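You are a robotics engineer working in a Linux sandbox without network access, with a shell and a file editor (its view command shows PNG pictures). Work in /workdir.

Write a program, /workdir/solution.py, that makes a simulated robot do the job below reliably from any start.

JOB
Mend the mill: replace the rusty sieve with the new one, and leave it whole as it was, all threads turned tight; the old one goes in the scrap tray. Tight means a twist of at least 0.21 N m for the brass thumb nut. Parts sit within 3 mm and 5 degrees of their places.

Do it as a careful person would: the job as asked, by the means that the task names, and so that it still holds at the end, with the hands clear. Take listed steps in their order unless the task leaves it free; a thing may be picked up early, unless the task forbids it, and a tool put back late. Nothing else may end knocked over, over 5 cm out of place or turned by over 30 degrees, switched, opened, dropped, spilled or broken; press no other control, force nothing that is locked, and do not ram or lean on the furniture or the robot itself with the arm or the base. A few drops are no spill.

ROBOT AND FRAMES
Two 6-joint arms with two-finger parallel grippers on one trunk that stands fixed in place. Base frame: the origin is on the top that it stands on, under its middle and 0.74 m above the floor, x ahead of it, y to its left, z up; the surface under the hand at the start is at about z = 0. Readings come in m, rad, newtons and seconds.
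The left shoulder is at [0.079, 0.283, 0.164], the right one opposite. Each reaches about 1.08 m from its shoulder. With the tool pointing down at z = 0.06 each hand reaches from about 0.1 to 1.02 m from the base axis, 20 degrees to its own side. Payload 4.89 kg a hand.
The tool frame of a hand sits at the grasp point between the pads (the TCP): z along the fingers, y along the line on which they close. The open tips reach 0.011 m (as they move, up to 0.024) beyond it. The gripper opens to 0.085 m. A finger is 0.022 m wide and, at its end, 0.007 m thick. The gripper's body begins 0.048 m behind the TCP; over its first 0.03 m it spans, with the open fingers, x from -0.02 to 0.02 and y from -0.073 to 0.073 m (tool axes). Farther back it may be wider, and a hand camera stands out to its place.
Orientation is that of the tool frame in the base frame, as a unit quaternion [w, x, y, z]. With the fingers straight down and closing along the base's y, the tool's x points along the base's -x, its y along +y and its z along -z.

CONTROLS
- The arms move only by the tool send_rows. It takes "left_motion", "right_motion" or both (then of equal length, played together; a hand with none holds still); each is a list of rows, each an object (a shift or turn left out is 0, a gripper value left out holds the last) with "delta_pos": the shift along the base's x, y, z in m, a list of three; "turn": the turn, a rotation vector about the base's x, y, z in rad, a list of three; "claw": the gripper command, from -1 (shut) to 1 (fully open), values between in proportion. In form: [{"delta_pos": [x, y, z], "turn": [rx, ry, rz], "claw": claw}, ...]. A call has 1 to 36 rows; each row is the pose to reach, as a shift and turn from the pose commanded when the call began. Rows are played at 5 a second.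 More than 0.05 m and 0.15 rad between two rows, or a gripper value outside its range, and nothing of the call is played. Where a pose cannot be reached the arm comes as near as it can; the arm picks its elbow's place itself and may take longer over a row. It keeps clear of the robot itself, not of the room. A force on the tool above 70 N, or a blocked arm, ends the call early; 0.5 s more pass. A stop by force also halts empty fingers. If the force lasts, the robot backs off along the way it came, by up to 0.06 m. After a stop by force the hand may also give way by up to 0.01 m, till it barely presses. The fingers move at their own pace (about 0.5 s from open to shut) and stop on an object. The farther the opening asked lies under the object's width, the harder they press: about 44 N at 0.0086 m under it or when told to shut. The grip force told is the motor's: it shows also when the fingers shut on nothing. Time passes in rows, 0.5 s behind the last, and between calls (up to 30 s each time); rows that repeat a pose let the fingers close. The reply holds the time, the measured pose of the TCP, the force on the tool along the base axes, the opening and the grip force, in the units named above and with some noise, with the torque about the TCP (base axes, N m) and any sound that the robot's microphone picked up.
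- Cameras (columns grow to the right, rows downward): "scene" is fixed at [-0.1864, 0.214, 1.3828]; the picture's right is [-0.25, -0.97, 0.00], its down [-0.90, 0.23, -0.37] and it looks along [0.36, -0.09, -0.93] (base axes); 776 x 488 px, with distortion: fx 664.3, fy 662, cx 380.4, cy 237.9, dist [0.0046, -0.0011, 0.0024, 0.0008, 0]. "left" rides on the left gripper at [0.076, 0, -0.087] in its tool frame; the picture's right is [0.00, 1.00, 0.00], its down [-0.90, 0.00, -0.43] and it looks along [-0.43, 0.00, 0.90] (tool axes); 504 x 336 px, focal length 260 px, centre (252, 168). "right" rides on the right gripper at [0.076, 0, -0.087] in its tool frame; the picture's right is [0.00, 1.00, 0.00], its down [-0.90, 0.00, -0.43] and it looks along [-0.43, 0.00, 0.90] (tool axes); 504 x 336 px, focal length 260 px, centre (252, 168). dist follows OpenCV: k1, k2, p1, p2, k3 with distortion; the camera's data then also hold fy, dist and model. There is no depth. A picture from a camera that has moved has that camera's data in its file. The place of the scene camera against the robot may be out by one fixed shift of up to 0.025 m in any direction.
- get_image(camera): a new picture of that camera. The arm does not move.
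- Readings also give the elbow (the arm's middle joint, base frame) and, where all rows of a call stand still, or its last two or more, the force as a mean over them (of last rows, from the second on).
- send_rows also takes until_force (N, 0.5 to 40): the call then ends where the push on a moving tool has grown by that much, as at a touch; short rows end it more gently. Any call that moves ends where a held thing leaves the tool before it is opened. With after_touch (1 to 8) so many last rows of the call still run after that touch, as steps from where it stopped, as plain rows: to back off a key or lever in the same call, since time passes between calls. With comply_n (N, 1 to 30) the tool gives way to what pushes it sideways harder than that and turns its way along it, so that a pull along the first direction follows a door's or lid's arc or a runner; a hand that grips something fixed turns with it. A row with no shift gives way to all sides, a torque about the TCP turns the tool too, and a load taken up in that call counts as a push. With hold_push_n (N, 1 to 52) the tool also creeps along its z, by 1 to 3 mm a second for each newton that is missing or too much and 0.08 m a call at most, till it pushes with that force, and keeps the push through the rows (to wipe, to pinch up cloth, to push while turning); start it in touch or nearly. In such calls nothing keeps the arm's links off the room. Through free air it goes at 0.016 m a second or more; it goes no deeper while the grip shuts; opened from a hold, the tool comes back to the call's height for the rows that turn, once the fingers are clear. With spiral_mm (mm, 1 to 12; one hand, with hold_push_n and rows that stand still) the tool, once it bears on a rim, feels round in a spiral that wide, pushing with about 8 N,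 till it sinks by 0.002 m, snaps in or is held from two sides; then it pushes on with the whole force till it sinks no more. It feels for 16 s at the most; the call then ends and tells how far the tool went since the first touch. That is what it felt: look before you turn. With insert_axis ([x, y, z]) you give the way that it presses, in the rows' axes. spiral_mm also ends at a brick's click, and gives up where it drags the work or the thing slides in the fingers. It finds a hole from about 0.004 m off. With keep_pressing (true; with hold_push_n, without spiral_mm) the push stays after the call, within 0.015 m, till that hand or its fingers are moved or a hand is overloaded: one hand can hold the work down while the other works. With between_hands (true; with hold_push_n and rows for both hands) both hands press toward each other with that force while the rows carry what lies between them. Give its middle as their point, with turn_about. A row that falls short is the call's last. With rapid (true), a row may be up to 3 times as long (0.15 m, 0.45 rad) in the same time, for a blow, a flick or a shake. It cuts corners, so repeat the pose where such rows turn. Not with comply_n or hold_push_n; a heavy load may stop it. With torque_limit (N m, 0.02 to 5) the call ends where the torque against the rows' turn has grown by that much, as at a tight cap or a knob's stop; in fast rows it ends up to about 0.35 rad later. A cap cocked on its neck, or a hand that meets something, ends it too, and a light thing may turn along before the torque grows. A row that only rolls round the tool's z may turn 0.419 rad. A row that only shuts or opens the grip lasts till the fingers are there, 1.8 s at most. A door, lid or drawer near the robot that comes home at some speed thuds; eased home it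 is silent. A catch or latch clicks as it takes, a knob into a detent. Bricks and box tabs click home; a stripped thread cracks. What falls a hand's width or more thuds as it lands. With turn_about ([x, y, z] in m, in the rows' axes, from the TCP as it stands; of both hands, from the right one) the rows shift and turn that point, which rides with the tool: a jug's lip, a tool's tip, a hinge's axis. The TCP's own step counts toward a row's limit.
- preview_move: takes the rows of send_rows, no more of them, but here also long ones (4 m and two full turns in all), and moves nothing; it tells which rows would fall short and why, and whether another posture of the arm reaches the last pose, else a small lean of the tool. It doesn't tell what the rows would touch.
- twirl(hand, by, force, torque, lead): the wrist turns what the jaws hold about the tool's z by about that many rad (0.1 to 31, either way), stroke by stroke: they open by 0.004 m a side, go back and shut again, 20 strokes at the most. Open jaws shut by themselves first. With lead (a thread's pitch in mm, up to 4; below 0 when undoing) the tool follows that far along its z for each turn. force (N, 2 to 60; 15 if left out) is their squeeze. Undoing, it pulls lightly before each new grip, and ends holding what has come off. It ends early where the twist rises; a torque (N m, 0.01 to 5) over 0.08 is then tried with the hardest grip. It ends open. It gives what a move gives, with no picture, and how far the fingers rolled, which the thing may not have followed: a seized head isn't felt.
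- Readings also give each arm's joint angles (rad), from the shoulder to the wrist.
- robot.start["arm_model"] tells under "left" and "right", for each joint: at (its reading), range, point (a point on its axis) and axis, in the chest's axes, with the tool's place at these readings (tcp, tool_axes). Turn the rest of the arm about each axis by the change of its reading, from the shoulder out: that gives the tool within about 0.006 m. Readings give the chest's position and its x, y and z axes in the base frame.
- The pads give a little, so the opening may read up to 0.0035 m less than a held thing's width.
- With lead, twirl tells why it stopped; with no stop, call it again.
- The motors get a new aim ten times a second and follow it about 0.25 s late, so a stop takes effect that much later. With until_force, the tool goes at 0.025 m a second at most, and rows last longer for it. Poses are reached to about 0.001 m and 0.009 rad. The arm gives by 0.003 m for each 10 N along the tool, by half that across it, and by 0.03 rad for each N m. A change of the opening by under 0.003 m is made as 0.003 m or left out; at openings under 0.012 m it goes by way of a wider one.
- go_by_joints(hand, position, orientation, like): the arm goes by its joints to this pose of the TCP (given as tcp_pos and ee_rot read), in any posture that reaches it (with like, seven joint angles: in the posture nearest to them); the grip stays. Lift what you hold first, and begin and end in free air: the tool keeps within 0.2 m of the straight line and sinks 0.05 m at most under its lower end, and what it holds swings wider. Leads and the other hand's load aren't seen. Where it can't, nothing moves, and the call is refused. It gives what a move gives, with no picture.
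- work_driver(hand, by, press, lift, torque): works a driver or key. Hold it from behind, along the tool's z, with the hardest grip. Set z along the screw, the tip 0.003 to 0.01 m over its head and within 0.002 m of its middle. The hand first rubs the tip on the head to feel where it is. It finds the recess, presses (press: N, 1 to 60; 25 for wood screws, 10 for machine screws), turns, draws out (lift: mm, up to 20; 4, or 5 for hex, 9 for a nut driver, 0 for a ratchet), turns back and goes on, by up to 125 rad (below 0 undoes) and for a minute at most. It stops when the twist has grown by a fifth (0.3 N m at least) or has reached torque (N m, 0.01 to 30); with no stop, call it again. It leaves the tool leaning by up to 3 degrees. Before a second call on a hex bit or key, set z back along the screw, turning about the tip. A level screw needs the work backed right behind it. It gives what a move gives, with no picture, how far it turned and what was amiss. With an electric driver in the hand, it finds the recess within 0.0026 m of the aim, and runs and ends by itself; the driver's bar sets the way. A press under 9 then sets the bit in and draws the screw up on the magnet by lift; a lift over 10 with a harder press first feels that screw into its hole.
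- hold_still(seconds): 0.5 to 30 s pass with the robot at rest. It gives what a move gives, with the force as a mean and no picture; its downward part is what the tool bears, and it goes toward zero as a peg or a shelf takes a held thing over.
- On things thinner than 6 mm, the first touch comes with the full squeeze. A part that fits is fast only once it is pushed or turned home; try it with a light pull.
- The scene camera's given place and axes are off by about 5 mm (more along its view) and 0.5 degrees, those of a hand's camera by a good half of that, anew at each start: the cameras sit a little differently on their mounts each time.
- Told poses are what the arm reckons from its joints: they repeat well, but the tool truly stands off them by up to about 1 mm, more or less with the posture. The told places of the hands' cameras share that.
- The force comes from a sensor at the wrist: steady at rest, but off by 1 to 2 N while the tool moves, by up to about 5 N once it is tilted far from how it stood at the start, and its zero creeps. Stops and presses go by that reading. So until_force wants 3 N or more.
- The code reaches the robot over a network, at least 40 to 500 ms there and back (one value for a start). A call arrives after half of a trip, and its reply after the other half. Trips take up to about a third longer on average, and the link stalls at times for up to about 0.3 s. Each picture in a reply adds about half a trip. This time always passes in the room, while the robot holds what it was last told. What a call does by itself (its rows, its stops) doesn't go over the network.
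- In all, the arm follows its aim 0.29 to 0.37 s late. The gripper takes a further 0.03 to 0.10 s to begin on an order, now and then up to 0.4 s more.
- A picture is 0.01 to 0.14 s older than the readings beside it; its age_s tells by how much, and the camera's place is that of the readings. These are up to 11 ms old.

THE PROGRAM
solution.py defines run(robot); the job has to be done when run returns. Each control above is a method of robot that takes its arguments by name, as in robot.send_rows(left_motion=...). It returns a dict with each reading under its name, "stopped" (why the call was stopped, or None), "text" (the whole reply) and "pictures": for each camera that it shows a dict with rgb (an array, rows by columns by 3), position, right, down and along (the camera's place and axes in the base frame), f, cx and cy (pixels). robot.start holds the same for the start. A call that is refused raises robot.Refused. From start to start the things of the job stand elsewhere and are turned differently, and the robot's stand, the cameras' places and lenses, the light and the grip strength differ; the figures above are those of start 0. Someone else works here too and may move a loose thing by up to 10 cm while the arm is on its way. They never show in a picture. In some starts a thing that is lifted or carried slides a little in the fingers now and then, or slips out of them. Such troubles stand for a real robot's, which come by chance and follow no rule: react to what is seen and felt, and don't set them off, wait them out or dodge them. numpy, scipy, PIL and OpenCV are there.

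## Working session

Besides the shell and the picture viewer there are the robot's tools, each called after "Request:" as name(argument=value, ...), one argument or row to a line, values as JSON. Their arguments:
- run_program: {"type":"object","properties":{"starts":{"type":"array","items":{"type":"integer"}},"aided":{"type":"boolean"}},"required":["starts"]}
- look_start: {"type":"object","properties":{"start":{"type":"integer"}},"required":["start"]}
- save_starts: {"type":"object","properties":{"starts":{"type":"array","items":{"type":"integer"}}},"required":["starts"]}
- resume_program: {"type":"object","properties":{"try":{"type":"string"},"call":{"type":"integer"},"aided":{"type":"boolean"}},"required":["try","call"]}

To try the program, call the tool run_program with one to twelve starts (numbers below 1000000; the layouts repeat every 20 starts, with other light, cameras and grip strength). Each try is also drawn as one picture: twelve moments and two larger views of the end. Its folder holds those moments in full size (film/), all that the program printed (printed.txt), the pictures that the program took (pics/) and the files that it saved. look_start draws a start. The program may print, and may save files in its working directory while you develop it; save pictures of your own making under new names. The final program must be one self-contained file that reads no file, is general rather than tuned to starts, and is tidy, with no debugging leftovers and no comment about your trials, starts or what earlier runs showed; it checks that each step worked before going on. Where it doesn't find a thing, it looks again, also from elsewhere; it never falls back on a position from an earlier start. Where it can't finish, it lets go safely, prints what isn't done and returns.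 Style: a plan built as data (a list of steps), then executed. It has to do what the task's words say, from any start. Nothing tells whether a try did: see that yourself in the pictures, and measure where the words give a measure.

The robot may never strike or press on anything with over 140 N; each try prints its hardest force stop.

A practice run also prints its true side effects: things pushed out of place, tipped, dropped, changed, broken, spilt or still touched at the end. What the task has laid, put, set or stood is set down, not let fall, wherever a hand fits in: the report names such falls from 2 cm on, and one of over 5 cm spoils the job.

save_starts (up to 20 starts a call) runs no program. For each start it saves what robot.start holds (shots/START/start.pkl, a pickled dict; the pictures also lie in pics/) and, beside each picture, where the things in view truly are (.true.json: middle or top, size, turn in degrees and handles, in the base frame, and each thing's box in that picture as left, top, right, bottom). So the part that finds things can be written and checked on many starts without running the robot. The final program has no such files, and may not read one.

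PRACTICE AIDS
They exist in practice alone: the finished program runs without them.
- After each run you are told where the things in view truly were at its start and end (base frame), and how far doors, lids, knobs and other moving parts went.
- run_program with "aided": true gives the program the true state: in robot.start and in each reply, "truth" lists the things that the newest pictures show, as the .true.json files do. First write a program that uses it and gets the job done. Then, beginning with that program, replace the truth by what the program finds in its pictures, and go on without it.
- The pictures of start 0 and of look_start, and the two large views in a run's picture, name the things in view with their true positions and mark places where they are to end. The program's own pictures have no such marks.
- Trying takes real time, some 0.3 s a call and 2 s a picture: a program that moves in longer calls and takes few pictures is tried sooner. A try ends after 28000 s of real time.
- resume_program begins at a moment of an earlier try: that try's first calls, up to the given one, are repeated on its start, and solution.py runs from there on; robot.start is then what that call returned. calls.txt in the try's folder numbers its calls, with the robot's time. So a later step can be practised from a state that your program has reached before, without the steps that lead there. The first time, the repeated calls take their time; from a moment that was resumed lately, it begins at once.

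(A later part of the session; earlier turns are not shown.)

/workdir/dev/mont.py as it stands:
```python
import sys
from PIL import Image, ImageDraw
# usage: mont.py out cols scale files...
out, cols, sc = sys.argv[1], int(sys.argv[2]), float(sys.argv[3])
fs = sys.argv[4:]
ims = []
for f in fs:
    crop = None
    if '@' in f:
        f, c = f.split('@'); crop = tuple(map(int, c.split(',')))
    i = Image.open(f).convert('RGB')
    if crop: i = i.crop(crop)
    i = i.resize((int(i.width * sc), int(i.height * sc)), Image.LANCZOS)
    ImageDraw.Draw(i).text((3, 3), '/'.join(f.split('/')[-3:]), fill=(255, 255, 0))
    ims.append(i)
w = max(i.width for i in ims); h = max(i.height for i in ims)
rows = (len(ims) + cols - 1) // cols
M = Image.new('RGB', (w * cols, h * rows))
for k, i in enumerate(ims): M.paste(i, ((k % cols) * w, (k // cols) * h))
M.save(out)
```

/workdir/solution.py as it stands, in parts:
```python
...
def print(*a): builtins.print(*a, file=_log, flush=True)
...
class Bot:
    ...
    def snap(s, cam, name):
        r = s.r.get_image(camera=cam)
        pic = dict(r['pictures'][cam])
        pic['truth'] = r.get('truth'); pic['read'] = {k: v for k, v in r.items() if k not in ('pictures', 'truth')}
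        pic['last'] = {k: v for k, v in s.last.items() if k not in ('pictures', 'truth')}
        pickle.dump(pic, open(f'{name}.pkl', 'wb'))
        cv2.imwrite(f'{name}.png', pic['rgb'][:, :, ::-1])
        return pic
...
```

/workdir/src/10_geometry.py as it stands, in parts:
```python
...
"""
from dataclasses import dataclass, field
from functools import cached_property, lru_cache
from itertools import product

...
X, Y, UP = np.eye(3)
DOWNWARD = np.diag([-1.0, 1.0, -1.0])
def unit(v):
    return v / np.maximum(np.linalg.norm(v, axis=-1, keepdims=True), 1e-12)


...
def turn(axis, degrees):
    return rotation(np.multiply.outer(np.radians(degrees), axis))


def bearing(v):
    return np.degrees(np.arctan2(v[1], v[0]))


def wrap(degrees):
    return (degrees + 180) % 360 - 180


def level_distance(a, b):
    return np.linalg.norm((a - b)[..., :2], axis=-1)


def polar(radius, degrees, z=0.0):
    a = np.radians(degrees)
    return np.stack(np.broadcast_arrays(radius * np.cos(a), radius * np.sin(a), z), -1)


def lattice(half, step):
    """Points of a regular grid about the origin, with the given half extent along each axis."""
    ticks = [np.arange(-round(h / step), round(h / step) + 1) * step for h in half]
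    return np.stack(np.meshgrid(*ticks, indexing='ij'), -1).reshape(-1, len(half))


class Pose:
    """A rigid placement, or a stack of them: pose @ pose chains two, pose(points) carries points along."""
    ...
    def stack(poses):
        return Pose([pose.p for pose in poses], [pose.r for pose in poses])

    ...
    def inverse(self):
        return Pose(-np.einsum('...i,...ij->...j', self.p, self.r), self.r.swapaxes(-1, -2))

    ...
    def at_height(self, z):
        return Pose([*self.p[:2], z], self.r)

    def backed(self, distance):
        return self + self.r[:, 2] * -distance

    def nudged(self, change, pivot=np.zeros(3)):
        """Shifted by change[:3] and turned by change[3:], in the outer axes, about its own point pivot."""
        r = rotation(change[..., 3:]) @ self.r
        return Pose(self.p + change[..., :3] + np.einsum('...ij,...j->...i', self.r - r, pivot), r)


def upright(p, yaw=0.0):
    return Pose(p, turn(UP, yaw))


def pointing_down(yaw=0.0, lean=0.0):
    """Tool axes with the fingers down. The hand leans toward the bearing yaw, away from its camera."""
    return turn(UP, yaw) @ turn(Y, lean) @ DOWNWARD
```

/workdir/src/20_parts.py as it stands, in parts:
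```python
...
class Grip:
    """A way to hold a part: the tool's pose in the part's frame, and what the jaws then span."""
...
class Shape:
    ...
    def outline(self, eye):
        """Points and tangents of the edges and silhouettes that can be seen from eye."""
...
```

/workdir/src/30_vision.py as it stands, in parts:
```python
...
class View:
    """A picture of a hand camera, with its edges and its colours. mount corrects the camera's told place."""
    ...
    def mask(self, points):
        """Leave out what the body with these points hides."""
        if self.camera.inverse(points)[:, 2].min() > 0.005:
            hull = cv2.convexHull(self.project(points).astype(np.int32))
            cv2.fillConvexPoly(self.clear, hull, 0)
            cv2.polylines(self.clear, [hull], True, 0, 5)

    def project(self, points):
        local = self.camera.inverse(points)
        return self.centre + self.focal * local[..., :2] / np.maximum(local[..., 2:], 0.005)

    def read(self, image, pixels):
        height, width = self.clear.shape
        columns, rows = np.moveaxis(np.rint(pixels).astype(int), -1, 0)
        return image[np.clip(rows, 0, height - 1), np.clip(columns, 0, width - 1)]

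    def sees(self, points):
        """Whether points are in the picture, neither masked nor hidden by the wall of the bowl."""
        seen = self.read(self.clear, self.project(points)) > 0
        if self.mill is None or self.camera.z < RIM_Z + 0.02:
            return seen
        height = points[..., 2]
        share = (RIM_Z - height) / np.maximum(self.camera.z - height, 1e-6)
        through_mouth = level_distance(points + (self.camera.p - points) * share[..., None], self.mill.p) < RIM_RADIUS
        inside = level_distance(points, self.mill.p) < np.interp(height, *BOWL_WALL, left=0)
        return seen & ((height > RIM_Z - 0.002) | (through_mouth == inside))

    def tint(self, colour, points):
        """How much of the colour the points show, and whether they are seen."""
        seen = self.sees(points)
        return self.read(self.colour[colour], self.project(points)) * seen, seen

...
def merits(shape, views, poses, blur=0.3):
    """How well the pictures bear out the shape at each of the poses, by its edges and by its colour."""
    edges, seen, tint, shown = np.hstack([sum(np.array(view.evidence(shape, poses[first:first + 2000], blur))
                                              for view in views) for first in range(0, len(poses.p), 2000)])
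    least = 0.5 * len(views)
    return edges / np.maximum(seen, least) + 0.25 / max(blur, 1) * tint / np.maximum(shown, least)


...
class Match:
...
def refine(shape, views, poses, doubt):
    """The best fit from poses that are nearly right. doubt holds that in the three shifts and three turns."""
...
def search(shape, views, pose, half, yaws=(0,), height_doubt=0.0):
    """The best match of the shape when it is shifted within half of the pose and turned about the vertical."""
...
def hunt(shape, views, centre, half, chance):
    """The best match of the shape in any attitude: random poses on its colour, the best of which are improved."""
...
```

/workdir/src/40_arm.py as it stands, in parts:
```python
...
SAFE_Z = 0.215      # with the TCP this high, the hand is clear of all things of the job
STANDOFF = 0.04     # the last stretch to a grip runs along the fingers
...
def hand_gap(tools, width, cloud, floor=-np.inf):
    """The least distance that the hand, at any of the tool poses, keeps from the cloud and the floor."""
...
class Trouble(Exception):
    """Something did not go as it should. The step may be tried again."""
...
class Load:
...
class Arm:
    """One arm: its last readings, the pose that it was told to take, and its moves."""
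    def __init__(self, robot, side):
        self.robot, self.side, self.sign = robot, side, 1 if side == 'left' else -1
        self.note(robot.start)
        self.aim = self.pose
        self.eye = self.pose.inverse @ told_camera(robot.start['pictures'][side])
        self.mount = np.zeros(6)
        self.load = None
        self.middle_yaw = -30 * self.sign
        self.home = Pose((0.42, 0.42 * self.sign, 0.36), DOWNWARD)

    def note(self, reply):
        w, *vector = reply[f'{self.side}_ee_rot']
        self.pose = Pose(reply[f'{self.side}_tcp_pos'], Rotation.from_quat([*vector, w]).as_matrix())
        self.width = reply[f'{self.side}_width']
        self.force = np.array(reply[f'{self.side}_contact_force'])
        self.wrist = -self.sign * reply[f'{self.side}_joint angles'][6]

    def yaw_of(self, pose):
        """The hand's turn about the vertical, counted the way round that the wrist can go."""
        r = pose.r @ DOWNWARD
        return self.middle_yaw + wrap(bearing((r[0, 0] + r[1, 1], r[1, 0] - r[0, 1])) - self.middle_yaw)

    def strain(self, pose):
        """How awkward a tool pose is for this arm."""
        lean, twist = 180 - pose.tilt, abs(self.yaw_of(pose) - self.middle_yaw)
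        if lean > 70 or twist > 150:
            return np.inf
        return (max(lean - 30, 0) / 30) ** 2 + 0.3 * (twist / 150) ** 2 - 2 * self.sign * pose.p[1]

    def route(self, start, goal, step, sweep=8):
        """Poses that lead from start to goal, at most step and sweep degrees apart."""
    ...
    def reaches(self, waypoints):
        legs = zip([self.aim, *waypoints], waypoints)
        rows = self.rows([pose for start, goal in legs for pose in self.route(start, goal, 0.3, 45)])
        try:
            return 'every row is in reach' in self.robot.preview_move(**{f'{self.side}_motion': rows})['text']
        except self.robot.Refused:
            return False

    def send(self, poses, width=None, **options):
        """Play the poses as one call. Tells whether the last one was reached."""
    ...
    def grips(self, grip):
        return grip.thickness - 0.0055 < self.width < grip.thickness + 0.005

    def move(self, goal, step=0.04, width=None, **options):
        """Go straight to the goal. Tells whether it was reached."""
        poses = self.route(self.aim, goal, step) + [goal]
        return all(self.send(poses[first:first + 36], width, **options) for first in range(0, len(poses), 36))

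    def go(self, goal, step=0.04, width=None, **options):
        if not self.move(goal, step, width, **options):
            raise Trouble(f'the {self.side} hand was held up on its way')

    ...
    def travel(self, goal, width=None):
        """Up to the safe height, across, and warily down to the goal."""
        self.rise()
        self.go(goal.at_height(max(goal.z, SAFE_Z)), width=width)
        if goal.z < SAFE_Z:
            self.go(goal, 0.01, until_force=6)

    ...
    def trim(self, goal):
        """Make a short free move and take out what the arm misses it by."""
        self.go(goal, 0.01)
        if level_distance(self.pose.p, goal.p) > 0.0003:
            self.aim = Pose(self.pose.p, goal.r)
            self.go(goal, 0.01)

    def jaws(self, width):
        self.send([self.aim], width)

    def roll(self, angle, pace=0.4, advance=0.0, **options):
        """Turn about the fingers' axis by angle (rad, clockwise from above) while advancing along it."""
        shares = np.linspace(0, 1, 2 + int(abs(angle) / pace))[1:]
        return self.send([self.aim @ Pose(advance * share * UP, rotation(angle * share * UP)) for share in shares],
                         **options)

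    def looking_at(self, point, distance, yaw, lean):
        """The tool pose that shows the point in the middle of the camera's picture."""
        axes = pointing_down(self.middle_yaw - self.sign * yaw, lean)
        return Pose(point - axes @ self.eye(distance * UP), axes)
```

```bash
cd /workdir; df -h . | tail -1; du -sh runs; ls runs/013_start5/pics | head -6; ls runs/013_start5/pics | wc -l; head -c 600 runs/013_start5/pics/$(ls runs/013_start5/pics | grep json | head -1); head -5 runs/013_start5/calls.txt
cat > src/50_room.py <<'EOF'
# ---------------------------------------------------------------- the work place

# Keep-out face beyond the mill, where the leaflet stands, and the patch of board kept for loose parts.
BEYOND = lattice((0, 0.36, 0.135), 0.015) @ np.array([X, Y, UP + 0.37 * X]) + (0.30, 0, 0.135)
SPOTS = lattice((0.06, 0.26, 0), 0.02) + (0.10, 0, BOARD_Z)


class Room:
    """Where the things are believed to be, and the grips and ways that have room among them."""

    def __init__(self):
        self.places = {}
        self.origin = None

    @property
    def mill(self):
        return self.places[MILL]

    def cloud(self, without=None):
        bodies = [pose(shape.body) for shape, pose in self.places.items() if shape is not without]
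        return np.vstack([self.origin + BEYOND, *bodies])

    def on_post(self, pose):
        return level_distance(pose.p, self.mill.p) < 0.005 and pose.tilt < 8 and pose.z > 0.04

    def in_bowl(self, shape, pose):
        middle = pose(shape.middle)
        return level_distance(middle, self.mill.p) < RIM_RADIUS and middle[2] > 0.045

    def floor(self, point):
        """The height of the board, or of the tray's floor, under the point."""
        in_tray = TRAY in self.places and np.abs(self.places[TRAY].inverse(point)[:2]).max() < 0.075
        return TRAY_FLOOR_Z if in_tray else BOARD_Z

    def stood(self, shape, pose):
        """The pose made exactly upright on what bears it, or None if the part isn't standing so."""
        if self.on_post(pose):
            heights = [np.clip(pose.z, shape.seat, shape.seat + THREAD_LENGTH * (shape is NUT))]
        else:
            heights = [self.floor(pose.p), 0.0]
        for z in heights:
            if pose.tilt < 10 and abs(pose.z - z) < 0.005:
                return upright(pose.at_height(z).p, pose.yaw)
        return None

    def free_spots(self, shape, count=3):
        """Spots on the board with room for the part, the roomiest and nearest first."""
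        spots = self.origin + SPOTS
        room = cKDTree(self.cloud(shape)[:, :2]).query(spots[:, :2])[0] - np.hypot(*shape.body.T[:2]).max()
        merit = np.minimum(room, 0.04) - 0.05 * level_distance(spots, self.places[shape].p)
        chosen = []
        for spot in spots[np.argsort(-merit)]:
            if len(chosen) < count and all(level_distance(spot, other) > 0.05 for other in chosen):
                chosen.append(spot)
        return chosen

    def grip_room(self, shape, grip, pose):
        """The gap that the hand keeps from other things on its way to this grip; 0 if the grip itself can't be had."""
        tool = pose @ grip.tool
        standoff = tool.backed(STANDOFF)
        tools = Pose.stack([tool, tool.backed(STANDOFF / 2),
                            *(standoff + rise * UP for rise in np.arange(0, max(SAFE_Z - standoff.z, 0.01), 0.03))])
        body = pose(shape.body)
        floor = self.floor(tool.p) if body[:, 2].min() > BOARD_Z / 2 else 0.0
        if (hand_gap(tools[:1], grip.thickness + 0.002, body, floor + 0.0005) < 0.0005
                or hand_gap(tools, grip.opening, body, floor + 0.0005) < 0.0005):
            return 0.0
        others = self.cloud(shape)
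        return min(hand_gap(tools[:1], grip.thickness, others), hand_gap(tools, grip.opening, others))

    def way(self, arm, load, start, rest):
        """Tool poses that take the load from the tool pose start to above its rest: (way out, pose above), or None."""
        shape, end = load.shape, rest @ load.pose.inverse
        body, others = load.pose(shape.body), self.cloud(load.shape)
        tree = cKDTree(others)

        def lifted(tool, level):
            return tool + max(level - tool(body)[:, 2].min(), 0.001) * UP

        def crowding(*corners):
            tools = Pose.stack([pose for a, b in zip(corners, corners[1:]) for pose in arm.route(a, b, 0.006)])
            points = tools(body[::2])
            gaps = np.r_[tree.query(points, distance_upper_bound=0.007)[0].ravel(),
                         points[..., 2].min() - BOARD_Z + 0.007, hand_gap(tools[::3], load.grip.thickness, others)]
            return np.maximum(0.006 - gaps, 0).sum()

        over_post = self.in_bowl(shape, start @ load.pose) or self.on_post(rest)
        for level in np.array([0.05, 0.09, 0.13, POST_TOP + 0.008, 0.19, 0.22])[3 * over_post:]:
            exits = [[lifted(start, level)]]
            if not self.on_post(start @ load.pose) and crowding(start, *exits[0]) > 0:
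                for rise, shift, degrees in product((0.006, 0.03), (0.02, 0.05), range(0, 360, 45)):
                    aside = start + polar(shift, degrees, rise)
                    exits.append([start + rise * UP, aside, lifted(aside, level)])
            out = min(exits, key=lambda poses: crowding(start, *poses) + 0.002 * len(poses))
            if crowding(out[-1], lifted(end, level)) == 0:
                return out, lifted(end, level)
        return None

EOF
cat > src/60_job.py <<'EOF'
# ---------------------------------------------------------------- the job

LOOKS = [(-30, 25), (-135, 0), (-15, 0), (105, 0)]      # yaw from the middle of the wrist's range, and lean
LOOKOUTS = [(0.30, 0.0), (0.35, -0.25), (0.35, 0.25), (0.55, 0.0)]
SURE = 0.45             # the least merit of a match that is believed
WRIST_SWING = 2.6       # rad to either side in a stroke on the nut
NUT_TORQUE = 0.33       # N m, well over the 0.21 that count as tight


class Job:
    def __init__(self, robot):
        self.robot, self.room = robot, Room()
        self.places = self.room.places
        self.left, self.right = self.arms = Arm(robot, 'left'), Arm(robot, 'right')
        self.holder = None          # the arm that holds the mill by its handle
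        self.lost = set()           # things that have to be looked for
        self.brought = {}           # for each part, the goal at which it was last set down and seen
        self.crank_yaw = None
        self.chance = np.random.default_rng(0)

    # -------- looking

    def arm_for(self, point):
        return self.left if point[1] > self.room.mill.p[1] + 0.03 and self.holder is not self.left else self.right

    def use(self, arm):
        for other in self.arms:
            if other not in (arm, self.holder):
                other.park()

    def view(self, arm):
        picture = self.robot.get_image(camera=arm.side)['pictures'][arm.side]
        return View(picture, arm.pose, arm.width, arm.mount, self.places.get(MILL))

    def look(self, arm, pose):
        self.use(arm)
        arm.travel(pose, width=0.085)
        return self.view(arm)

    def look_round(self, arm, point, distance, looks=LOOKS):
        """Pictures of the point from several sides, each from as near to distance as there is room."""
        self.use(arm)
        cloud = self.room.cloud()
        for look in looks:
            poses = (arm.looking_at(point, distance + extra, *look) for extra in np.arange(0, 0.2, 0.03))
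            pose = next((pose for pose in poses if hand_gap(
                Pose.stack([pose + rise * UP for rise in (0, 0.04, 0.08)]), 0.085, cloud, BOARD_Z) > 0.02), None)
            if pose and arm.reaches([pose.at_height(max(pose.z, SAFE_Z)), pose]):
                yield self.look(arm, pose)

    def find_mill(self):
        for x, y in LOOKOUTS:
            arm, point = self.left if y > 0 else self.right, np.array([x, y, 0])
            view = self.look(arm, arm.looking_at(point, 0.48, *LOOKS[0]))
            match = search(MILL, [view], Pose(point), (0.15, 0.24, 0))
            note('mill', MILL, match)  #DEV
            if match.merit > SURE:
                self.places[MILL], self.room.origin = match.pose, match.pose.p
                return
        raise Trouble('the mill was not found')

    def calibrate(self, side):
        """Find how the hand's camera truly sits, from pictures of the mill taken from all round."""
        arm = getattr(self, side)
        views = list(self.look_round(arm, self.room.mill(0.145 * UP), 0.182))
        if len(views) < 3:
            raise Trouble('the mill can not be looked at from all round')
        mill = search(MILL, views, self.room.mill, (0.012, 0.012, 0)).pose

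        def scene(numbers):
            for view in views:
                view.camera = view.told @ Pose().nudged(numbers[:6])
            pose = mill + [*numbers[6:], 0]
            return [(view, shape, pose + shape.seat * UP) for view in views for shape in (MILL, NUT)]

        numbers = snap(scene, [0.003, 0.003, 0.004, 0.005, 0.005, 0.005, 0.003, 0.003], (12, 8, 5, 4, 3, 2, 2))
        mill = scene(numbers)[0][2]
        crank = search(CRANK, views, mill + CRANK.seat * UP, (0, 0, 0), yaws=range(0, 360, 2))
        note(f'calib {np.round(numbers * 1000, 1)}', MILL, Match(mill, merits(MILL, views, Pose.stack([mill]))[0]))  #DEV
        note('calib', CRANK, crank)  #DEV
        if min(merits(MILL, views, Pose.stack([mill]))[0], crank.merit) < SURE:
            self.find_mill()
            raise Trouble('the pictures of the mill do not agree')
        arm.mount, self.crank_yaw = numbers[:6], crank.pose.yaw
        self.places.update({MILL: mill, CRANK: crank.pose},
                           **{})
        for shape in (NUT, OLD_SIEVE):
            self.places[shape] = Pose(mill(shape.seat * UP))

    def sight_handle(self, views):
        """Turn the model of the mill so that its x points to the red handle. Tells whether that was seen."""
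        degrees = np.arange(0, 360, 0.25)
        points = self.room.mill.p + polar(np.arange(0.14, 0.19, 0.005)[:, None], degrees, HANDLE_Z)
        red = np.max([view.tint('red', points)[0] for view in views], 0).mean(0)
        weights = np.maximum(red - red.max() / 2, 0) * (np.abs(wrap(degrees - degrees[red.argmax()])) < 15)
        if red.max() > 0.6:
            self.places[MILL] = upright(self.room.mill.p, bearing(weights @ polar(1, degrees)))
        note(f'handle {red.max():.2f}', MILL, Match(self.places[MILL], 0))  #DEV
        return red.max() > 0.6

    def sight_tray(self, view, centre, half):
        rough = search(TRAY, [view], Pose([*centre[:2], TRAY_FLOOR_Z]), half, yaws=range(0, 90, 15))
        match = search(TRAY, [view], rough.pose, (0.012, 0.012, 0), yaws=range(-12, 13, 3))
        note('tray', TRAY, match)  #DEV
        if match.merit > SURE:
            self.places[TRAY] = match.pose
        return match.merit > SURE

    def survey(self):
        """Find the mill's handle, the tray and the new sieve."""
        views = []
        for view in self.look_round(self.left, self.room.origin + 0.03 * X, 0.50):
            views.append(view)
            if TRAY not in self.places:
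                self.sight_tray(view, self.room.origin, (0.15, 0.33, 0))
            if self.sight_handle(views) and TRAY in self.places:
                break
        else:
            raise Trouble('the tray or the handle of the mill was not found')
        match = search(NEW_SIEVE, views, Pose(self.room.origin + BOARD_Z * UP), (0.2, 0.33, 0))
        note('survey', NEW_SIEVE, match)  #DEV
        self.places[NEW_SIEVE] = match.pose
        if match.merit < SURE:
            self.lost.add(NEW_SIEVE)
            self.locate(NEW_SIEVE)

    def confirm(self, arm, shape):
        """Check the part's place in a new picture, and better it."""
        view, pose = self.view(arm), self.places[shape]
        if pose.tilt < 0.1:
            match = search(shape, [view], pose, (0.012, 0.012, 0), range(-24, 25, 4) if shape.yaw_shows else (0,))
        else:
            match = refine(shape, [view], [pose], [0.0015] * 3 + [0.02] * 3)
        note('confirm', shape, match)  #DEV
        if match.merit < SURE:
            self.lost.add(shape)
            raise Trouble(f'the {shape.name} is not where it was expected')
        self.places[shape] = match.pose

    def locate(self, shape):
        """Look for a lost part: where it was last, then in the mill, then all over the board."""
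        if shape not in self.lost:
            return
        last = self.places.pop(shape)
        centres = [last(shape.middle), self.room.mill.p,
                   *(self.room.origin + (0.08, y, 0) for y in (-0.2, 0.2, 0))]
        for centre in centres:
            arm, centre = self.arm_for(centre), np.array([*centre[:2], 0.07])
            views = list(self.look_round(arm, centre, 0.30))
            if len(views) < 2:
                continue
            match = hunt(shape, views, centre, (0.17, 0.17, 0.07), self.chance)
            note('hunt far', shape, match)  #DEV
            if match.merit < 0.7 * SURE:
                continue
            self.places[shape], middle = match.pose, match.pose(shape.middle)
            views = list(self.look_round(self.arm_for(middle), middle, 0.19)) or views
            match = hunt(shape, views, middle, np.full(3, 0.012 + 0.6 * np.ptp(shape.body, axis=0).max()), self.chance)
            note('hunt near', shape, match)  #DEV
            if match.merit > SURE:
                stood = self.room.stood(shape, match.pose)
                self.places[shape] = search(shape, views, stood, (0, 0, 0)).pose if stood else match.pose
                self.lost.remove(shape)
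                return
            del self.places[shape]
        self.places[shape] = last
        raise Trouble(f'the {shape.name} was not found')

    # -------- goals: each gives the poses in which a part may be put down

    def aside(self, shape):
        yaws = self.crank_yaw + ALL_ROUND
        return [upright(spot, yaw) for spot in self.room.free_spots(shape) for yaw in yaws]

    def tray(self, shape):
        centre = self.places[TRAY].p
        for view in self.look_round(self.arm_for(centre), centre, 0.38):
            if self.sight_tray(view, centre, (0.12, 0.12, 0)):
                return [upright(self.places[TRAY].p, yaw) for yaw in ALL_ROUND]
        raise Trouble('the scrap tray was not found')

    def post(self, shape):
        place = self.room.mill((shape.seat + THREAD_LENGTH * (shape is NUT)) * UP)
        return [upright(place, yaw) for yaw in ([self.crank_yaw] if shape is CRANK else ALL_ROUND)]

    # -------- choosing

    def choose(self, shape, rests, holds):
        """Of the (arm, grip) holds and the rests: the handiest pair for which there is room and reach, or None."""
        pose, options = self.places[shape], []
        for arm, grip in holds:
            take = pose @ grip.tool
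            cost = 0.0 if arm.load else grip.cost + arm.strain(take)
            for rest in rests(grip) if cost < np.inf else ():
                leave = rest @ grip.tool
                options.append((cost + arm.strain(leave) + abs(arm.yaw_of(leave) - arm.yaw_of(take)) / 900
                                + 2 * level_distance(rest.p, pose.p), arm, grip, rest))
        options = sorted((option for option in options if option[0] < np.inf), key=lambda option: option[0])
        room = lru_cache(None)(lambda grip, place: self.room.grip_room(shape, grip, place))
        for margin in (0.005, 0.002):
            roomy = ((arm, grip, rest) for _, arm, grip, rest in options
                     if (arm.load or room(grip, pose) > margin) and room(grip, rest) > margin)
            for arm, grip, rest in islice(roomy, 25):
                take, leave = pose @ grip.tool, rest @ grip.tool
                way = self.room.way(arm, Load(shape, grip, grip.tool.inverse), take, rest)
                come = [] if arm.load else [take.backed(STANDOFF).at_height(SAFE_Z), take.backed(STANDOFF), take]
                self.use(arm)
                if way and arm.reaches([*come, *way[0], way[1], leave, leave.backed(STANDOFF)]):
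                    note(f'choose {arm.side} margin {margin} take {arm.yaw_of(take):.0f}/{180 - take.tilt:.0f} leave {arm.yaw_of(leave):.0f}/{180 - leave.tilt:.0f} exits {len(way[0])}', shape, Match(rest, 0))  #DEV
                    return arm, grip, rest
        return None

    def choose_aside(self, shape, holds):
        """Choose a move to a free spot that leaves the part upright, or else as near to upright as may be."""
        places = self.aside(shape)
        for tilt in shape.rest_tilts:
            def rests(grip):
                along = grip.tool.r[:, 2]
                tipped = Pose(r=turn(unit(np.cross(along, -UP)), tilt))
                return [place @ tipped + -tipped(shape.body)[:, 2].min() * UP for place in places]

            choice = self.choose(shape, rests if tilt else lambda grip: places, holds)
            if choice:
                return choice
        raise Trouble(f'there is no room to move the {shape.name}')

    # -------- handling

    def take(self, arm, shape, grip):
        def tool():
            return self.places[shape] @ grip.tool

        self.use(arm)
        for least_height in (SAFE_Z, 0.0):
            standoff = tool().backed(STANDOFF)
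            arm.travel(standoff.at_height(max(standoff.z, least_height)), grip.opening)
            self.confirm(arm, shape)
        arm.go(tool().backed(STANDOFF), 0.01)
        if arm.move(tool(), 0.01, until_force=5):
            arm.trim(tool())
        self.brought.pop(shape, None)
        if np.linalg.norm(arm.pose.p - tool().p) < 0.004:
            arm.jaws(grip.squeeze)
        if not arm.grips(grip):
            self.lost.add(shape)
            raise Trouble(f'the fingers did not get the {shape.name}')
        self.confirm(arm, shape)
        arm.load = Load(shape, grip, arm.pose.inverse @ self.places[shape])

    def lift(self, arm, poses):
        """Draw the load out along the poses, yielding sideways where it binds."""
        shift, stops = np.zeros(3), 0
        for pose in poses:
            before = arm.force
            while not arm.move(pose + shift, 0.005, until_force=5):
                stops += 1
                if stops > 6:
                    raise Trouble(f'the {arm.load.shape.name} is stuck')
                shift += np.clip(0.0003 * (arm.force - before), -0.002, 0.002) * (1, 1, 0)
                arm.move(Pose([*(pose.p + shift)[:2], arm.aim.z], pose.r), 0.005, until_force=5)

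    def carry(self, arm, rest):
        """Take the load to its rest, put it down there and let go."""
        load = arm.load
        way = self.room.way(arm, load, arm.aim, rest)
        if not way:
            raise Trouble(f'there is no way for the {load.shape.name}')
        self.lift(arm, way[0])
        arm.go(way[1], 0.03)
        if self.room.on_post(rest):
            self.thread(arm, rest)
        else:
            self.set_down(arm, (rest @ load.pose.inverse).z)
        self.release(arm)
        if rest.tilt < 0.1:
            self.places[load.shape] = upright([*self.places[load.shape].p[:2], rest.z], self.places[load.shape].yaw)
            self.confirm(arm, load.shape)
        else:
            self.lost.add(load.shape)

    def set_down(self, arm, z):
        """Lower the load till it is borne, as is expected with the TCP at z."""
        arm.move(arm.aim.at_height(min(arm.aim.z, z + 0.035)), 0.02)
        arm.move(arm.aim.at_height(min(arm.aim.z, z + 0.010)), 0.005, until_force=4)
        for _ in range(4):
            before = arm.pose.z
            arm.move(arm.aim.at_height(z - 0.018), 0.002, until_force=3.5)
            if arm.pose.z < z + 0.003 or arm.pose.z > before - 0.002:
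                return

    def sight_load(self, arm):
        """Measure how the load sits in the fingers now, and where the mill stands."""
        view, load = self.view(arm), arm.load
        expected = arm.pose @ load.pose
        held = search(load.shape, [view], expected, (0.002, 0.002, 0.009),
                      range(-12, 13, 4) if load.shape.yaw_shows else (0,), height_doubt=0.003)
        note(f'held {np.round((held.pose.p - expected.p) * 1000, 1)}', load.shape, held)  #DEV
        if held.merit > SURE:
            load.pose = arm.pose.inverse @ held.pose.at_height(min(held.pose.z, expected.z))
        view.mask((arm.pose @ load.pose)(load.shape.body))
        mill = search(MILL, [view], self.room.mill, (0.015, 0.015, 0))
        note('hover', MILL, mill)  #DEV
        if mill.merit < 0.7 * SURE:
            raise Trouble('the mill is not where it was expected')
        self.places[MILL] = mill.pose

    def thread(self, arm, rest):
        """Slip the load over the post, down to its rest."""
        for _ in range(3):
            hover = arm.aim
            self.sight_load(arm)
            held = arm.pose @ arm.load.pose
            twist = turn(UP, wrap(rest.yaw - held.yaw) * arm.load.shape.yaw_shows)
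            seated = Pose(self.room.mill(rest.z * UP) + twist @ (arm.pose.p - held.p), twist @ arm.aim.r)
            arm.trim(seated + (POST_TOP + 0.005 - rest.z) * UP)
            entered = seated.z + max(POST_TOP - 0.03 - rest.z, -0.006)
            for _ in range(4):
                if arm.aim.z < entered + 0.002 or arm.move(arm.aim.at_height(entered), 0.003, until_force=3.5):
                    arm.move(arm.aim.at_height(seated.z - 0.007), 0.004, until_force=6)
                note(f'thread above seat {(arm.pose.z - seated.z) * 1000:.1f}')  #DEV
                if arm.pose.z > seated.z + 0.006:
                    arm.send([arm.aim] * 5, hold_push_n=5, spiral_mm=4, insert_axis=[0, 0, -1])
                if arm.pose.z < seated.z + 0.006:
                    return
            self.lift(arm, [arm.aim.at_height(hover.z + 0.004)])
        raise Trouble(f'the {arm.load.shape.name} does not go onto the post')

    def release(self, arm):
        load, arm.load = arm.load, None
        self.places[load.shape] = arm.pose @ load.pose
        arm.jaws(load.grip.opening)
        arm.move(arm.aim.backed(STANDOFF), 0.015)

    def lay_aside(self, arm):
        shape = arm.load.shape
        self.places[shape] = arm.aim @ arm.load.grip.tool.inverse
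        rest = self.choose_aside(shape, [(arm, arm.load.grip)])[2]
        self.carry(arm, rest)
        if rest.tilt < 0.1:
            self.brought[shape] = Job.aside

    def bring(self, shape, goal):
        """Take the part to its goal, by way of the board where it has to be stood up first."""
        for _ in range(5):
            if self.brought.get(shape) is goal:
                return
            self.locate(shape)
            holds, choice = list(product(self.arms, shape.grips)), None
            if goal is not Job.aside and (self.places[shape].tilt < 0.1 or goal is Job.tray):
                rests = goal(self, shape)
                choice = self.choose(shape, lambda grip: rests, holds)
            arm, grip, rest = choice or self.choose_aside(shape, holds)
            self.take(arm, shape, grip)
            self.carry(arm, rest)
            if rest.tilt < 0.1:
                self.brought[shape] = goal if choice else Job.aside
        if self.brought.get(shape) is not goal:
            raise Trouble(f'the {shape.name} could not be brought into place')

    # -------- the thumb nut

    def hold_handle(self):
        arm = self.left if self.room.mill.r[1, 0] > 0 else self.right

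        def tool():
            return Pose(self.room.mill((0.168, 0, HANDLE_Z)), pointing_down(self.room.mill.yaw - 180, -20)).backed(0.008)

        self.use(arm)
        arm.travel(tool().backed(0.055), width=0.055)
        if not self.sight_handle([self.view(arm)]):
            self.find_mill_again()
            raise Trouble('the handle is not where it was expected')
        arm.go(tool().backed(0.055), 0.01)
        arm.go(tool(), 0.01, until_force=5)
        self.holder = arm
        arm.jaws(0.020)
        if not 0.0205 < arm.width < 0.030:
            raise Trouble('the fingers did not get the handle')

    def free_handle(self):
        arm, self.holder = self.holder, None
        if arm:
            arm.jaws(0.05)
            arm.move(arm.aim.backed(0.06), 0.02)
            arm.park()

    def grip_nut(self, yaw):
        """Hold the mill with one hand and grip the nut from above with the other."""
        self.hold_handle()
        arm, nut = self.right if self.holder is self.left else self.left, self.places[NUT]
        tool = Pose(nut.p + 0.028 * UP, pointing_down(arm.middle_yaw + yaw))
        grip = Grip(nut.inverse @ tool, 0.032, 0.0)
        self.take(arm, NUT, grip)
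        return arm

    def regrip_nut(self, arm, wrist):
        load, arm.load = arm.load, None
        self.places[NUT] = arm.pose @ load.pose
        arm.jaws(0.042)
        arm.roll(wrist - arm.wrist)
        arm.jaws(load.grip.squeeze)
        arm.load = Load(NUT, load.grip, load.grip.tool.inverse)

    def unscrew(self):
        self.locate(NUT)
        if not self.room.on_post(self.places[NUT]):
            return
        arm = self.grip_nut(-130)
        lead = PITCH / (2 * np.pi)
        arm.roll(-0.6, pace=0.12, advance=-0.6 * lead)
        for _ in range(14):
            angle = -WRIST_SWING - arm.wrist
            arm.roll(angle, advance=angle * lead)
            low = arm.aim
            if (low @ arm.load.pose).z > NUT.seat + 0.6 * THREAD_LENGTH:
                if arm.move(low + 0.005 * UP, 0.001, until_force=3):
                    self.free_handle()
                    self.lay_aside(arm)
                    return
                arm.go(low)
            self.regrip_nut(arm, WRIST_SWING)
        self.release(arm)
        raise Trouble('the nut does not come off')

    def screw(self):
        self.bring(NUT, Job.post)
        arm = self.grip_nut(145)
        self.brought[NUT] = Job.post
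        arm.move(arm.aim + -0.002 * UP, 0.001, until_force=3)
        for _ in range(12):
            angle, left = WRIST_SWING - arm.wrist, (arm.aim @ arm.load.pose).z - NUT.seat
            advance = np.clip(angle * PITCH / (2 * np.pi), 0, max(left + 0.001, 0))
            if not arm.roll(angle, 0.4 if left > 0.0025 else 0.2, advance, torque_limit=0.15):
                break
            self.regrip_nut(arm, -WRIST_SWING)
        load, arm.load = arm.load, None
        tight = any('rose to the torque' in arm.twirl(by=3.0, force=30, torque=NUT_TORQUE, lead=PITCH * 1000)
                    for _ in range(3))
        self.places[NUT] = upright((arm.pose @ load.pose).p)
        arm.jaws(load.grip.opening)
        arm.move(arm.aim.backed(STANDOFF), 0.015)
        self.free_handle()
        if not tight:
            raise Trouble('the nut does not get tight')

    def inspect(self):
        """See that the crank and the nut sit at their heights, and the rusty sieve lies in the tray."""
        views = list(self.look_round(self.right, self.room.mill(0.145 * UP), 0.182, LOOKS[1:]))
        for shape in (NUT, CRANK):
            seated = upright(self.room.mill(shape.seat * UP), self.crank_yaw)
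            match = search(shape, views, seated, (0.006, 0.006, 0.009), range(-30, 31, 5) if shape.yaw_shows else (0,), 0.003)
            note('inspect', shape, match)  #DEV
            if match.merit < SURE or abs(match.pose.z - shape.seat) > 0.003:
                raise Trouble(f'the {shape.name} is not seated')

    # -------- getting clear

    def let_go(self):
        """After a trouble: put down what is held, and take the hands away from the work."""
        for arm in self.arms:
            if arm is self.holder:
                continue
            if arm.load and arm.grips(arm.load.grip) and not self.holder:
                with suppress(Trouble):
                    self.lay_aside(arm)
            if arm.load:
                shape = arm.load.shape
                if arm.grips(arm.load.grip):
                    with suppress(Trouble):
                        arm.move(arm.aim.at_height(0.02), 0.004, until_force=4)
                self.release(arm)
                self.lost.add(shape)
            elif arm.aim.z < SAFE_Z - 0.002:
                arm.jaws(max(arm.width + 0.008, 0.038))
                arm.move(arm.aim.backed(STANDOFF), 0.01, until_force=8)
            arm.rise()
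        self.free_handle()

    def park(self):
        for arm in sorted(self.arms, key=lambda arm: -np.linalg.norm(arm.aim.p - arm.home.p)):
            arm.park()


PLAN = [
    ('clear the view', Job.park),
    ('find the mill', Job.find_mill),
    ('sight in the right camera', Job.calibrate, 'right'),
    ('sight in the left camera', Job.calibrate, 'left'),
    ('find the handle, the tray and the new sieve', Job.survey),
    ('unscrew the thumb nut', Job.unscrew),
    ('lay the thumb nut aside', Job.bring, NUT, Job.aside),
    ('lay the crank aside', Job.bring, CRANK, Job.aside),
    ('put the rusty sieve in the scrap tray', Job.bring, OLD_SIEVE, Job.tray),
    ('seat the new sieve', Job.bring, NEW_SIEVE, Job.post),
    ('put the crank back', Job.bring, CRANK, Job.post),
    ('put the thumb nut on the post', Job.bring, NUT, Job.post),
    ('screw the thumb nut tight', Job.screw),
    ('inspect the mill', Job.inspect),
    ('take the hands away', Job.park),
]
ATTEMPTS = 8


def run(robot):
    robot = Spy(robot)  #DEV
    job = Job(robot)
    spy_on(job)  #DEV
    for number, (title, action, *arguments) in enumerate(PLAN):
        note(f'===== {title}')  #DEV
        for _ in range(ATTEMPTS):
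            try:
                action(job, *arguments)
                break
            except (Trouble, robot.Refused) as trouble:
                print(f'{title}: {trouble}')
                note(f'!!!!! {title}: {trouble}')  #DEV
                with suppress(Trouble, robot.Refused):
                    job.let_go()
        else:
            with suppress(Trouble, robot.Refused):
                job.park()
            print('Not done:', '; '.join(step[0] for step in PLAN[number:]))
            return
    print('The mill is mended.')
EOF
python3 - <<'EOF'
import re
p='/workdir/src/10_geometry.py'; s=open(p).read()
s=s.replace("from dataclasses import","from contextlib import suppress\nfrom dataclasses import").replace("from itertools import product","from itertools import islice, product"); open(p,'w').write(s)
p='/workdir/src/60_job.py'; s=open(p).read()
s=s.replace("""        self.places.update({MILL: mill, CRANK: crank.pose},
                           **{})
""","""        self.places.update({MILL: mill, CRANK: crank.pose})
""").replace("            self.find_mill_again()\n",""); open(p,'w').write(s)
p='/workdir/src/40_arm.py'; s=open(p).read()
s=s.replace("""    def looking_at(""","""    def twirl(self, **options):
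        reply = self.robot.twirl(hand=self.side, **options)
        self.note(reply)
        self.aim = self.pose
        return reply['text']

    def looking_at("""); s=s.replace("self.note(","self.read(").replace("def note(","def read("); open(p,'w').write(s)
EOF
cat > dev/hook.py <<'EOF'
# ---- dev hook
import pickle as _pk, time as _time, builtins as _b
_log = open('log.txt', 'w')
_S = {'n': 0, 'truth': {}, 't': 0, 'job': None}
_TN = {'thumb nut': 'brass thumb nut', 'crank': 'mill crank', 'mill': 'vegetable mill bowl', 'scrap tray': 'scrap'}
def _say(*a): _b.print(*a, file=_log, flush=True)
def _true(shape):
    t = _S['truth'].get(_TN.get(shape.name, shape.name))
    if not t: return None, None
    c = np.array(t.get('centre', t.get('top')))
    if shape is MILL: c = np.r_[(c - turn(UP, t['yaw']) @ [-0.0237, 0.0237, 0])[:2], 0]
    return c, t
def note(tag, shape=None, match=None):
    s = f"* {tag}"
    if shape is not None:
        P = match.pose; s += f" {shape.name} p={np.round(P.p * 1000, 1)} yaw={P.yaw:.1f} tilt={P.tilt:.1f} merit={match.merit:.2f}"
        c, t = _true(shape)
        if c is not None and not tag.startswith('choose'):
            mid = {NUT: [0, 0, 0.0085], CRANK: [0.017, 0, 0.06], OLD_SIEVE: [0, 0, 0.012], NEW_SIEVE: [0, 0, 0.012]}.get(shape, [0, 0, 0])
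            s += f" ERR={np.round((P(mid) - c) * 1000, 1)} trueyaw={t.get('yaw')} truetilt={t.get('tilt')}"
    _say(s + f" cpu={_time.process_time():.0f}")
def spy_on(job): _S['job'] = job
class Spy:
    def __init__(s, robot):
        s.r = robot; s.start = robot.start; s.Refused = robot.Refused; s.last = robot.start; s.calls = 0
    def __getattr__(s, name):
        def call(**k):
            s.calls += 1
            try: r = getattr(s.r, name)(**k)
            except s.Refused as e: _say(f'#{s.calls} REFUSED', name, e); raise
            if name == 'get_image':
                _S['n'] += 1; cam = k['camera']; pic = dict(r['pictures'][cam])
                _S['truth'] = {x['name']: x for x in (r.get('truth') or [])}
                job = _S['job']; arm = getattr(job, cam, None)
                f = f"{_S['n']:03d}_{cam[0]}"
                cv2.imwrite(f + '.png', pic.pop('rgb')[:, :, ::-1])
                pic.update(truth=r.get('truth'), last={a: b for a, b in s.last.items() if a not in ('pictures', 'truth', 'arm_model')},
                           mount=None if arm is None else arm.mount, places={sh.name: (P.p, P.r) for sh, P in job.places.items()})
                _pk.dump(pic, open(f + '.pkl', 'wb')); _say(f'#{s.calls} picture {f}')
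            elif name == 'preview_move':
                if 'every row' not in r['text']: _say(f'#{s.calls} preview', r['text'][:150])
            else:
                s.last = r; h = k.get('hand') or ('left' if 'left_motion' in k else 'right')
                opt = {a: b for a, b in k.items() if not a.endswith('motion')}
                extra = [l for l in r['text'].split('\n') if not l.startswith(('left', 'right', 'chest', 'time', 'stopped'))]
                w, *v = r[h + '_ee_rot']; M = Rotation.from_quat([*v, w]).as_matrix() @ DOWNWARD
                _say(f"#{s.calls} [{r['time']:.0f}] {h[0]} {np.round(np.array(r[h + '_tcp_pos']) * 1000, 1)} yaw={bearing((M[0, 0] + M[1, 1], M[1, 0] - M[0, 1])):.0f}/{np.degrees(np.arccos(min(1, M[2, 2]))):.0f} w={r[h + '_width'] * 1000:.1f} F={r[h + '_contact_force']} Mz={r[h + '_moment'][2]} {opt or ''} {str(r['stopped'] or '')[:60]} {' '.join(extra)[:200]}")
            return r
        return call
EOF
cat > dev/build.py <<'EOF'
import sys, glob, re
# build.py final | dev [extra files]
src = ''.join(open(f).read() for f in sorted(glob.glob('/workdir/src/*.py')))
if sys.argv[1] == 'final':
    src = ''.join(l for l in src.splitlines(True) if '#DEV' not in l)
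else:
    src += '\n' + open('/workdir/dev/hook.py').read() + ''.join('\n' + open(f).read() for f in sys.argv[2:])
compile(src, 'solution.py', 'exec')
open('/workdir/solution.py', 'w').write(src)
print(len(src.splitlines()), 'lines')
EOF
python3 dev/build.py dev; python3 -m pyflakes solution.py 2>&1 | head
```

```text
/dev/vda        252G  2.7G   79G   4% /
1.2G	runs
000_left.json
000_left.png
000_right.json
000_right.png
000_scene.json
000_scene.png
134
{"position": [0.5362, 0.4361, 0.4267], "right": [-0.0005, 1.0, 0.0001], "down": [0.9033, 0.0005, 0.4291], "along": [0.4291, 0.0003, -0.9033], "f": 260.4, "cx": 252.0, "cy": 168.0, "age_s": 0.039}1 1.8 s send_rows
2 3.7 s send_rows
3 3.8 s get_image
4 5.6 s send_rows
5 5.6 s get_image
1356 lines
python3.13: No module named pyflakes
```

```bash
cd /workdir; wc -l src/*; cat > dev/off.py <<'EOF'
"""offline helpers: load saved pictures as Views"""
import glob, pickle, sys, os, time
_src=''.join(l for f in sorted(glob.glob('/workdir/src/*.py')) for l in open(f) if '#DEV' not in l)
exec(compile(_src,'src','exec'))
def q2r(q): return Rotation.from_quat([q[1],q[2],q[3],q[0]]).as_matrix()
def loadview(f,mount=None):
    p=pickle.load(open(f,'rb')); h='left' if f.endswith('_l.pkl') else 'right'; L=p['last']
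    if 'rgb' not in p: p['rgb']=cv2.imread(f[:-3]+'png')[:,:,::-1].copy()
    tool=Pose(L[h+'_tcp_pos'],q2r(L[h+'_ee_rot']))
    if mount is None: mount=p.get('mount',np.zeros(6))
    v=View(p,tool,L[h+'_width'],mount); v.rgb=p['rgb']; v.tool=tool; v.hand=h; v.file=f; v.width=L[h+'_width']
    v.T={t['name']:t for t in (p['truth'] or [])}
    v.places={k:Pose(*x) for k,x in p.get('places',{}).items()}; v.mill=v.places.get('mill')
    return v
def truepose(t):
    c=np.array(t.get('centre',t.get('top'))); n=t['name']
    if 'bowl' in n: return upright(np.r_[(c-turn(UP,t['yaw'])@[-0.0237,0.0237,0])[:2],0],t['yaw']+135)
    if 'crank' in n: return upright(c-polar(0.017,t['yaw'],0.06),t['yaw'])
    if 'nut' in n: return upright(c-[0,0,0.0085])
    if 'sieve' in n: return upright(c-[0,0,0.012])
    if 'scrap' in n: return upright(c,t['yaw']+90)
def draw(v,items,scale=2,crop=None):
    im=cv2.resize(v.rgb,None,fx=scale,fy=scale,interpolation=cv2.INTER_CUBIC)
    m=cv2.resize(v.clear,None,fx=scale,fy=scale,interpolation=0)==0; im[m]=im[m]*0.7+np.array([0,0,70])
    for s,P in items:
        for u in (v.project(v.outline(s,P)[0])+0.5)*scale-0.5:
            if abs(u).max()<5000: cv2.circle(im,(int(round(u[0])),int(round(u[1]))),1 if scale>2 else 0,(0,255,0),-1)
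    if crop is not None:
        u=v.project(crop[0])*scale; h=int(crop[1]*scale); H,W=im.shape[:2]; im=np.pad(im,((2*h,2*h),(2*h,2*h),(0,0))); x,y=np.clip(u,-h,[W+h,H+h]).astype(int)+2*h; im=im[y-h:y+h,x-h:x+h]
    return np.ascontiguousarray(im)
def sheet(f,ims,cols):
    h=max(i.shape[0] for i in ims); w=max(i.shape[1] for i in ims); M=np.zeros((h*((len(ims)+cols-1)//cols),w*cols,3),np.uint8)
    for k,i in enumerate(ims): M[k//cols*h:k//cols*h+i.shape[0],k%cols*w:k%cols*w+i.shape[1]]=i
    cv2.imwrite(f,M[:,:,::-1])
RUNS=sorted(glob.glob('/workdir/runs/01[23]_start*'),key=lambda s:int(s.split('start')[1]))
np.set_printoptions(precision=2,suppress=True,linewidth=200)
MOUNT=pickle.load(open('/workdir/dev/mounts.pkl','rb'))
def cview(f):
    m=MOUNT[os.path.basename(os.path.dirname(f)),f[-5]]; v=loadview(f,m[0]); v.mill=Pose(m[1]); v.off=np.r_[m[2],0]
    if 'vegetable mill bowl' in v.T: v.mill=truepose(v.T['vegetable mill bowl'])+v.off
    return v
NAMES={'brass thumb nut':NUT,'mill crank':CRANK,'rusty sieve':OLD_SIEVE,'new sieve':NEW_SIEVE}
class FakeRobot:
    class Refused(Exception): pass
    start=pickle.load(open('/workdir/shots/1/start.pkl','rb'))
    def preview_move(s,**k): return {'text':'every row is in reach'}
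def fakejob():
    j=Job(FakeRobot()); j.use=lambda arm: None
    m=np.array([0.235,0.034,0]); j.room.origin=m; j.crank_yaw=-90
    j.places.update({MILL:upright(m,45),CRANK:upright(m+0.054*UP,-90),NUT:Pose(m+0.138*UP),OLD_SIEVE:Pose(m+0.048*UP),NEW_SIEVE:Pose(m+[-0.045,0.19,0.012]),TRAY:Pose(m+[-0.025,-0.225,0.016])})
    return j
EOF
cat > /tmp/t9.py <<'EOF'
import sys; sys.path.insert(0,'dev')
from off import *
ims=[]
for R in RUNS[:14:2]:
    f=glob.glob(R+'/*overview_r.pkl')[0]; v=loadview(f); t=time.time()
    m=search(MILL,[v],Pose((0.3,0,0)),(0.15,0.24,0)); t1=time.time()
    v=cview(glob.glob(R+'/*overview_l.pkl')[0])
    r=search(TRAY,[v],Pose([*m.pose.p[:2],.016]),(0.15,0.33,0),yaws=range(0,90,15)); tr=search(TRAY,[v],r.pose,(0.012,0.012,0),yaws=range(-12,13,3)); t2=time.time()
    s=search(NEW_SIEVE,[v],Pose([*m.pose.p[:2],.012]),(0.2,0.33,0)); t3=time.time()
    print(R[-7:],'mill',(m.pose.p-truepose(v.T['vegetable mill bowl']).p)*1000,round(m.merit,2),'tray',(tr.pose.p-truepose(v.T['scrap']).p)*1000,round(tr.pose.yaw,1),v.T['scrap']['yaw'],round(tr.merit,2),'sieve',(s.pose.p-truepose(v.T['new sieve']).p)*1000,round(s.merit,2),np.diff([t,t1,t2,t3]))
    ims.append(draw(v,[(MILL,v.mill),(TRAY,tr.pose),(NEW_SIEVE,s.pose)],2))
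sheet('v/m1.png',ims[:2],2)
j=fakejob()
def show(tag,shape,c,t):
    arm,g,rest=c; P=j.places[shape]; a,b=P@g.tool,rest@g.tool
    w=j.room.way(arm,Load(shape,g,g.tool.inverse),a,rest)
    print(tag,arm.side,f'take {arm.yaw_of(a):.0f}/{180-a.tilt:.0f}',a.p*1000,f'leave {arm.yaw_of(b):.0f}/{180-b.tilt:.0f}',(rest.p-j.room.origin)*1000,round(rest.yaw),round(rest.tilt),'room',round(j.room.grip_room(shape,g,P),4),round(j.room.grip_room(shape,g,rest),4),'way',[q.p*1000 for q in w[0]],w[1].p*1000,f'{time.time()-t:.1f}s'); j.places[shape]=rest
from itertools import product
H=lambda s:list(product(j.arms,s.grips))
t=time.time(); show('nut',NUT,j.choose_aside(NUT,H(NUT)),t)
t=time.time(); show('crank',CRANK,j.choose_aside(CRANK,H(CRANK)),t)
t=time.time(); rs=[upright(j.places[TRAY].p,y) for y in ALL_ROUND]; show('old',OLD_SIEVE,j.choose(OLD_SIEVE,lambda g:rs,H(OLD_SIEVE)),t)
for d in (0.195,0.125):
  j.places[NEW_SIEVE]=Pose(j.room.origin+polar(d,103,0.012))
  t=time.time(); rs=j.post(NEW_SIEVE); show('new',NEW_SIEVE,j.choose(NEW_SIEVE,lambda g:rs,H(NEW_SIEVE)),t)
for s in (CRANK,NUT):
    t=time.time(); rs=j.post(s); show(s.name,s,j.choose(s,lambda g:rs,H(s)),t)
EOF
python3 /tmp/t9.py
```

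```text
  123 src/10_geometry.py
  181 src/20_parts.py
  219 src/30_vision.py
  163 src/40_arm.py
   98 src/50_room.py
  522 src/60_job.py
 1306 totalTraceback (most recent call last):
  File "/tmp/t9.py", line 9, in <module>
    s=search(NEW_SIEVE,[v],Pose([*m.pose.p[:2],.012]),(0.2,0.33,0)); t3=time.time()
  File "src", line 487, in search
  File "src", line 456, in merits
  File "src", line 456, in <genexpr>
  File "src", line 405, in evidence
    val = self.func(instance)
  File "src", line 211, in sketches
IndexError: index 0 is out of bounds for axis 1 with size 0
```

```bash
cd /workdir; python3 dev/mont.py v/m.png 3 2.6 runs/013_start5/38_pre_new_l.png@150,40,370,240 runs/013_start5/42_aim_new_l.png@150,40,370,240 runs/013_start5/29_pre_rus_r.png@150,40,370,240 runs/013_start5/11_handle_l.png@20,60,200,240 runs/015_start1/cr_a.png@330,60,504,200 runs/013_start5/33_set_rus_r.png@150,40,370,240
```

```text
(no output)
```

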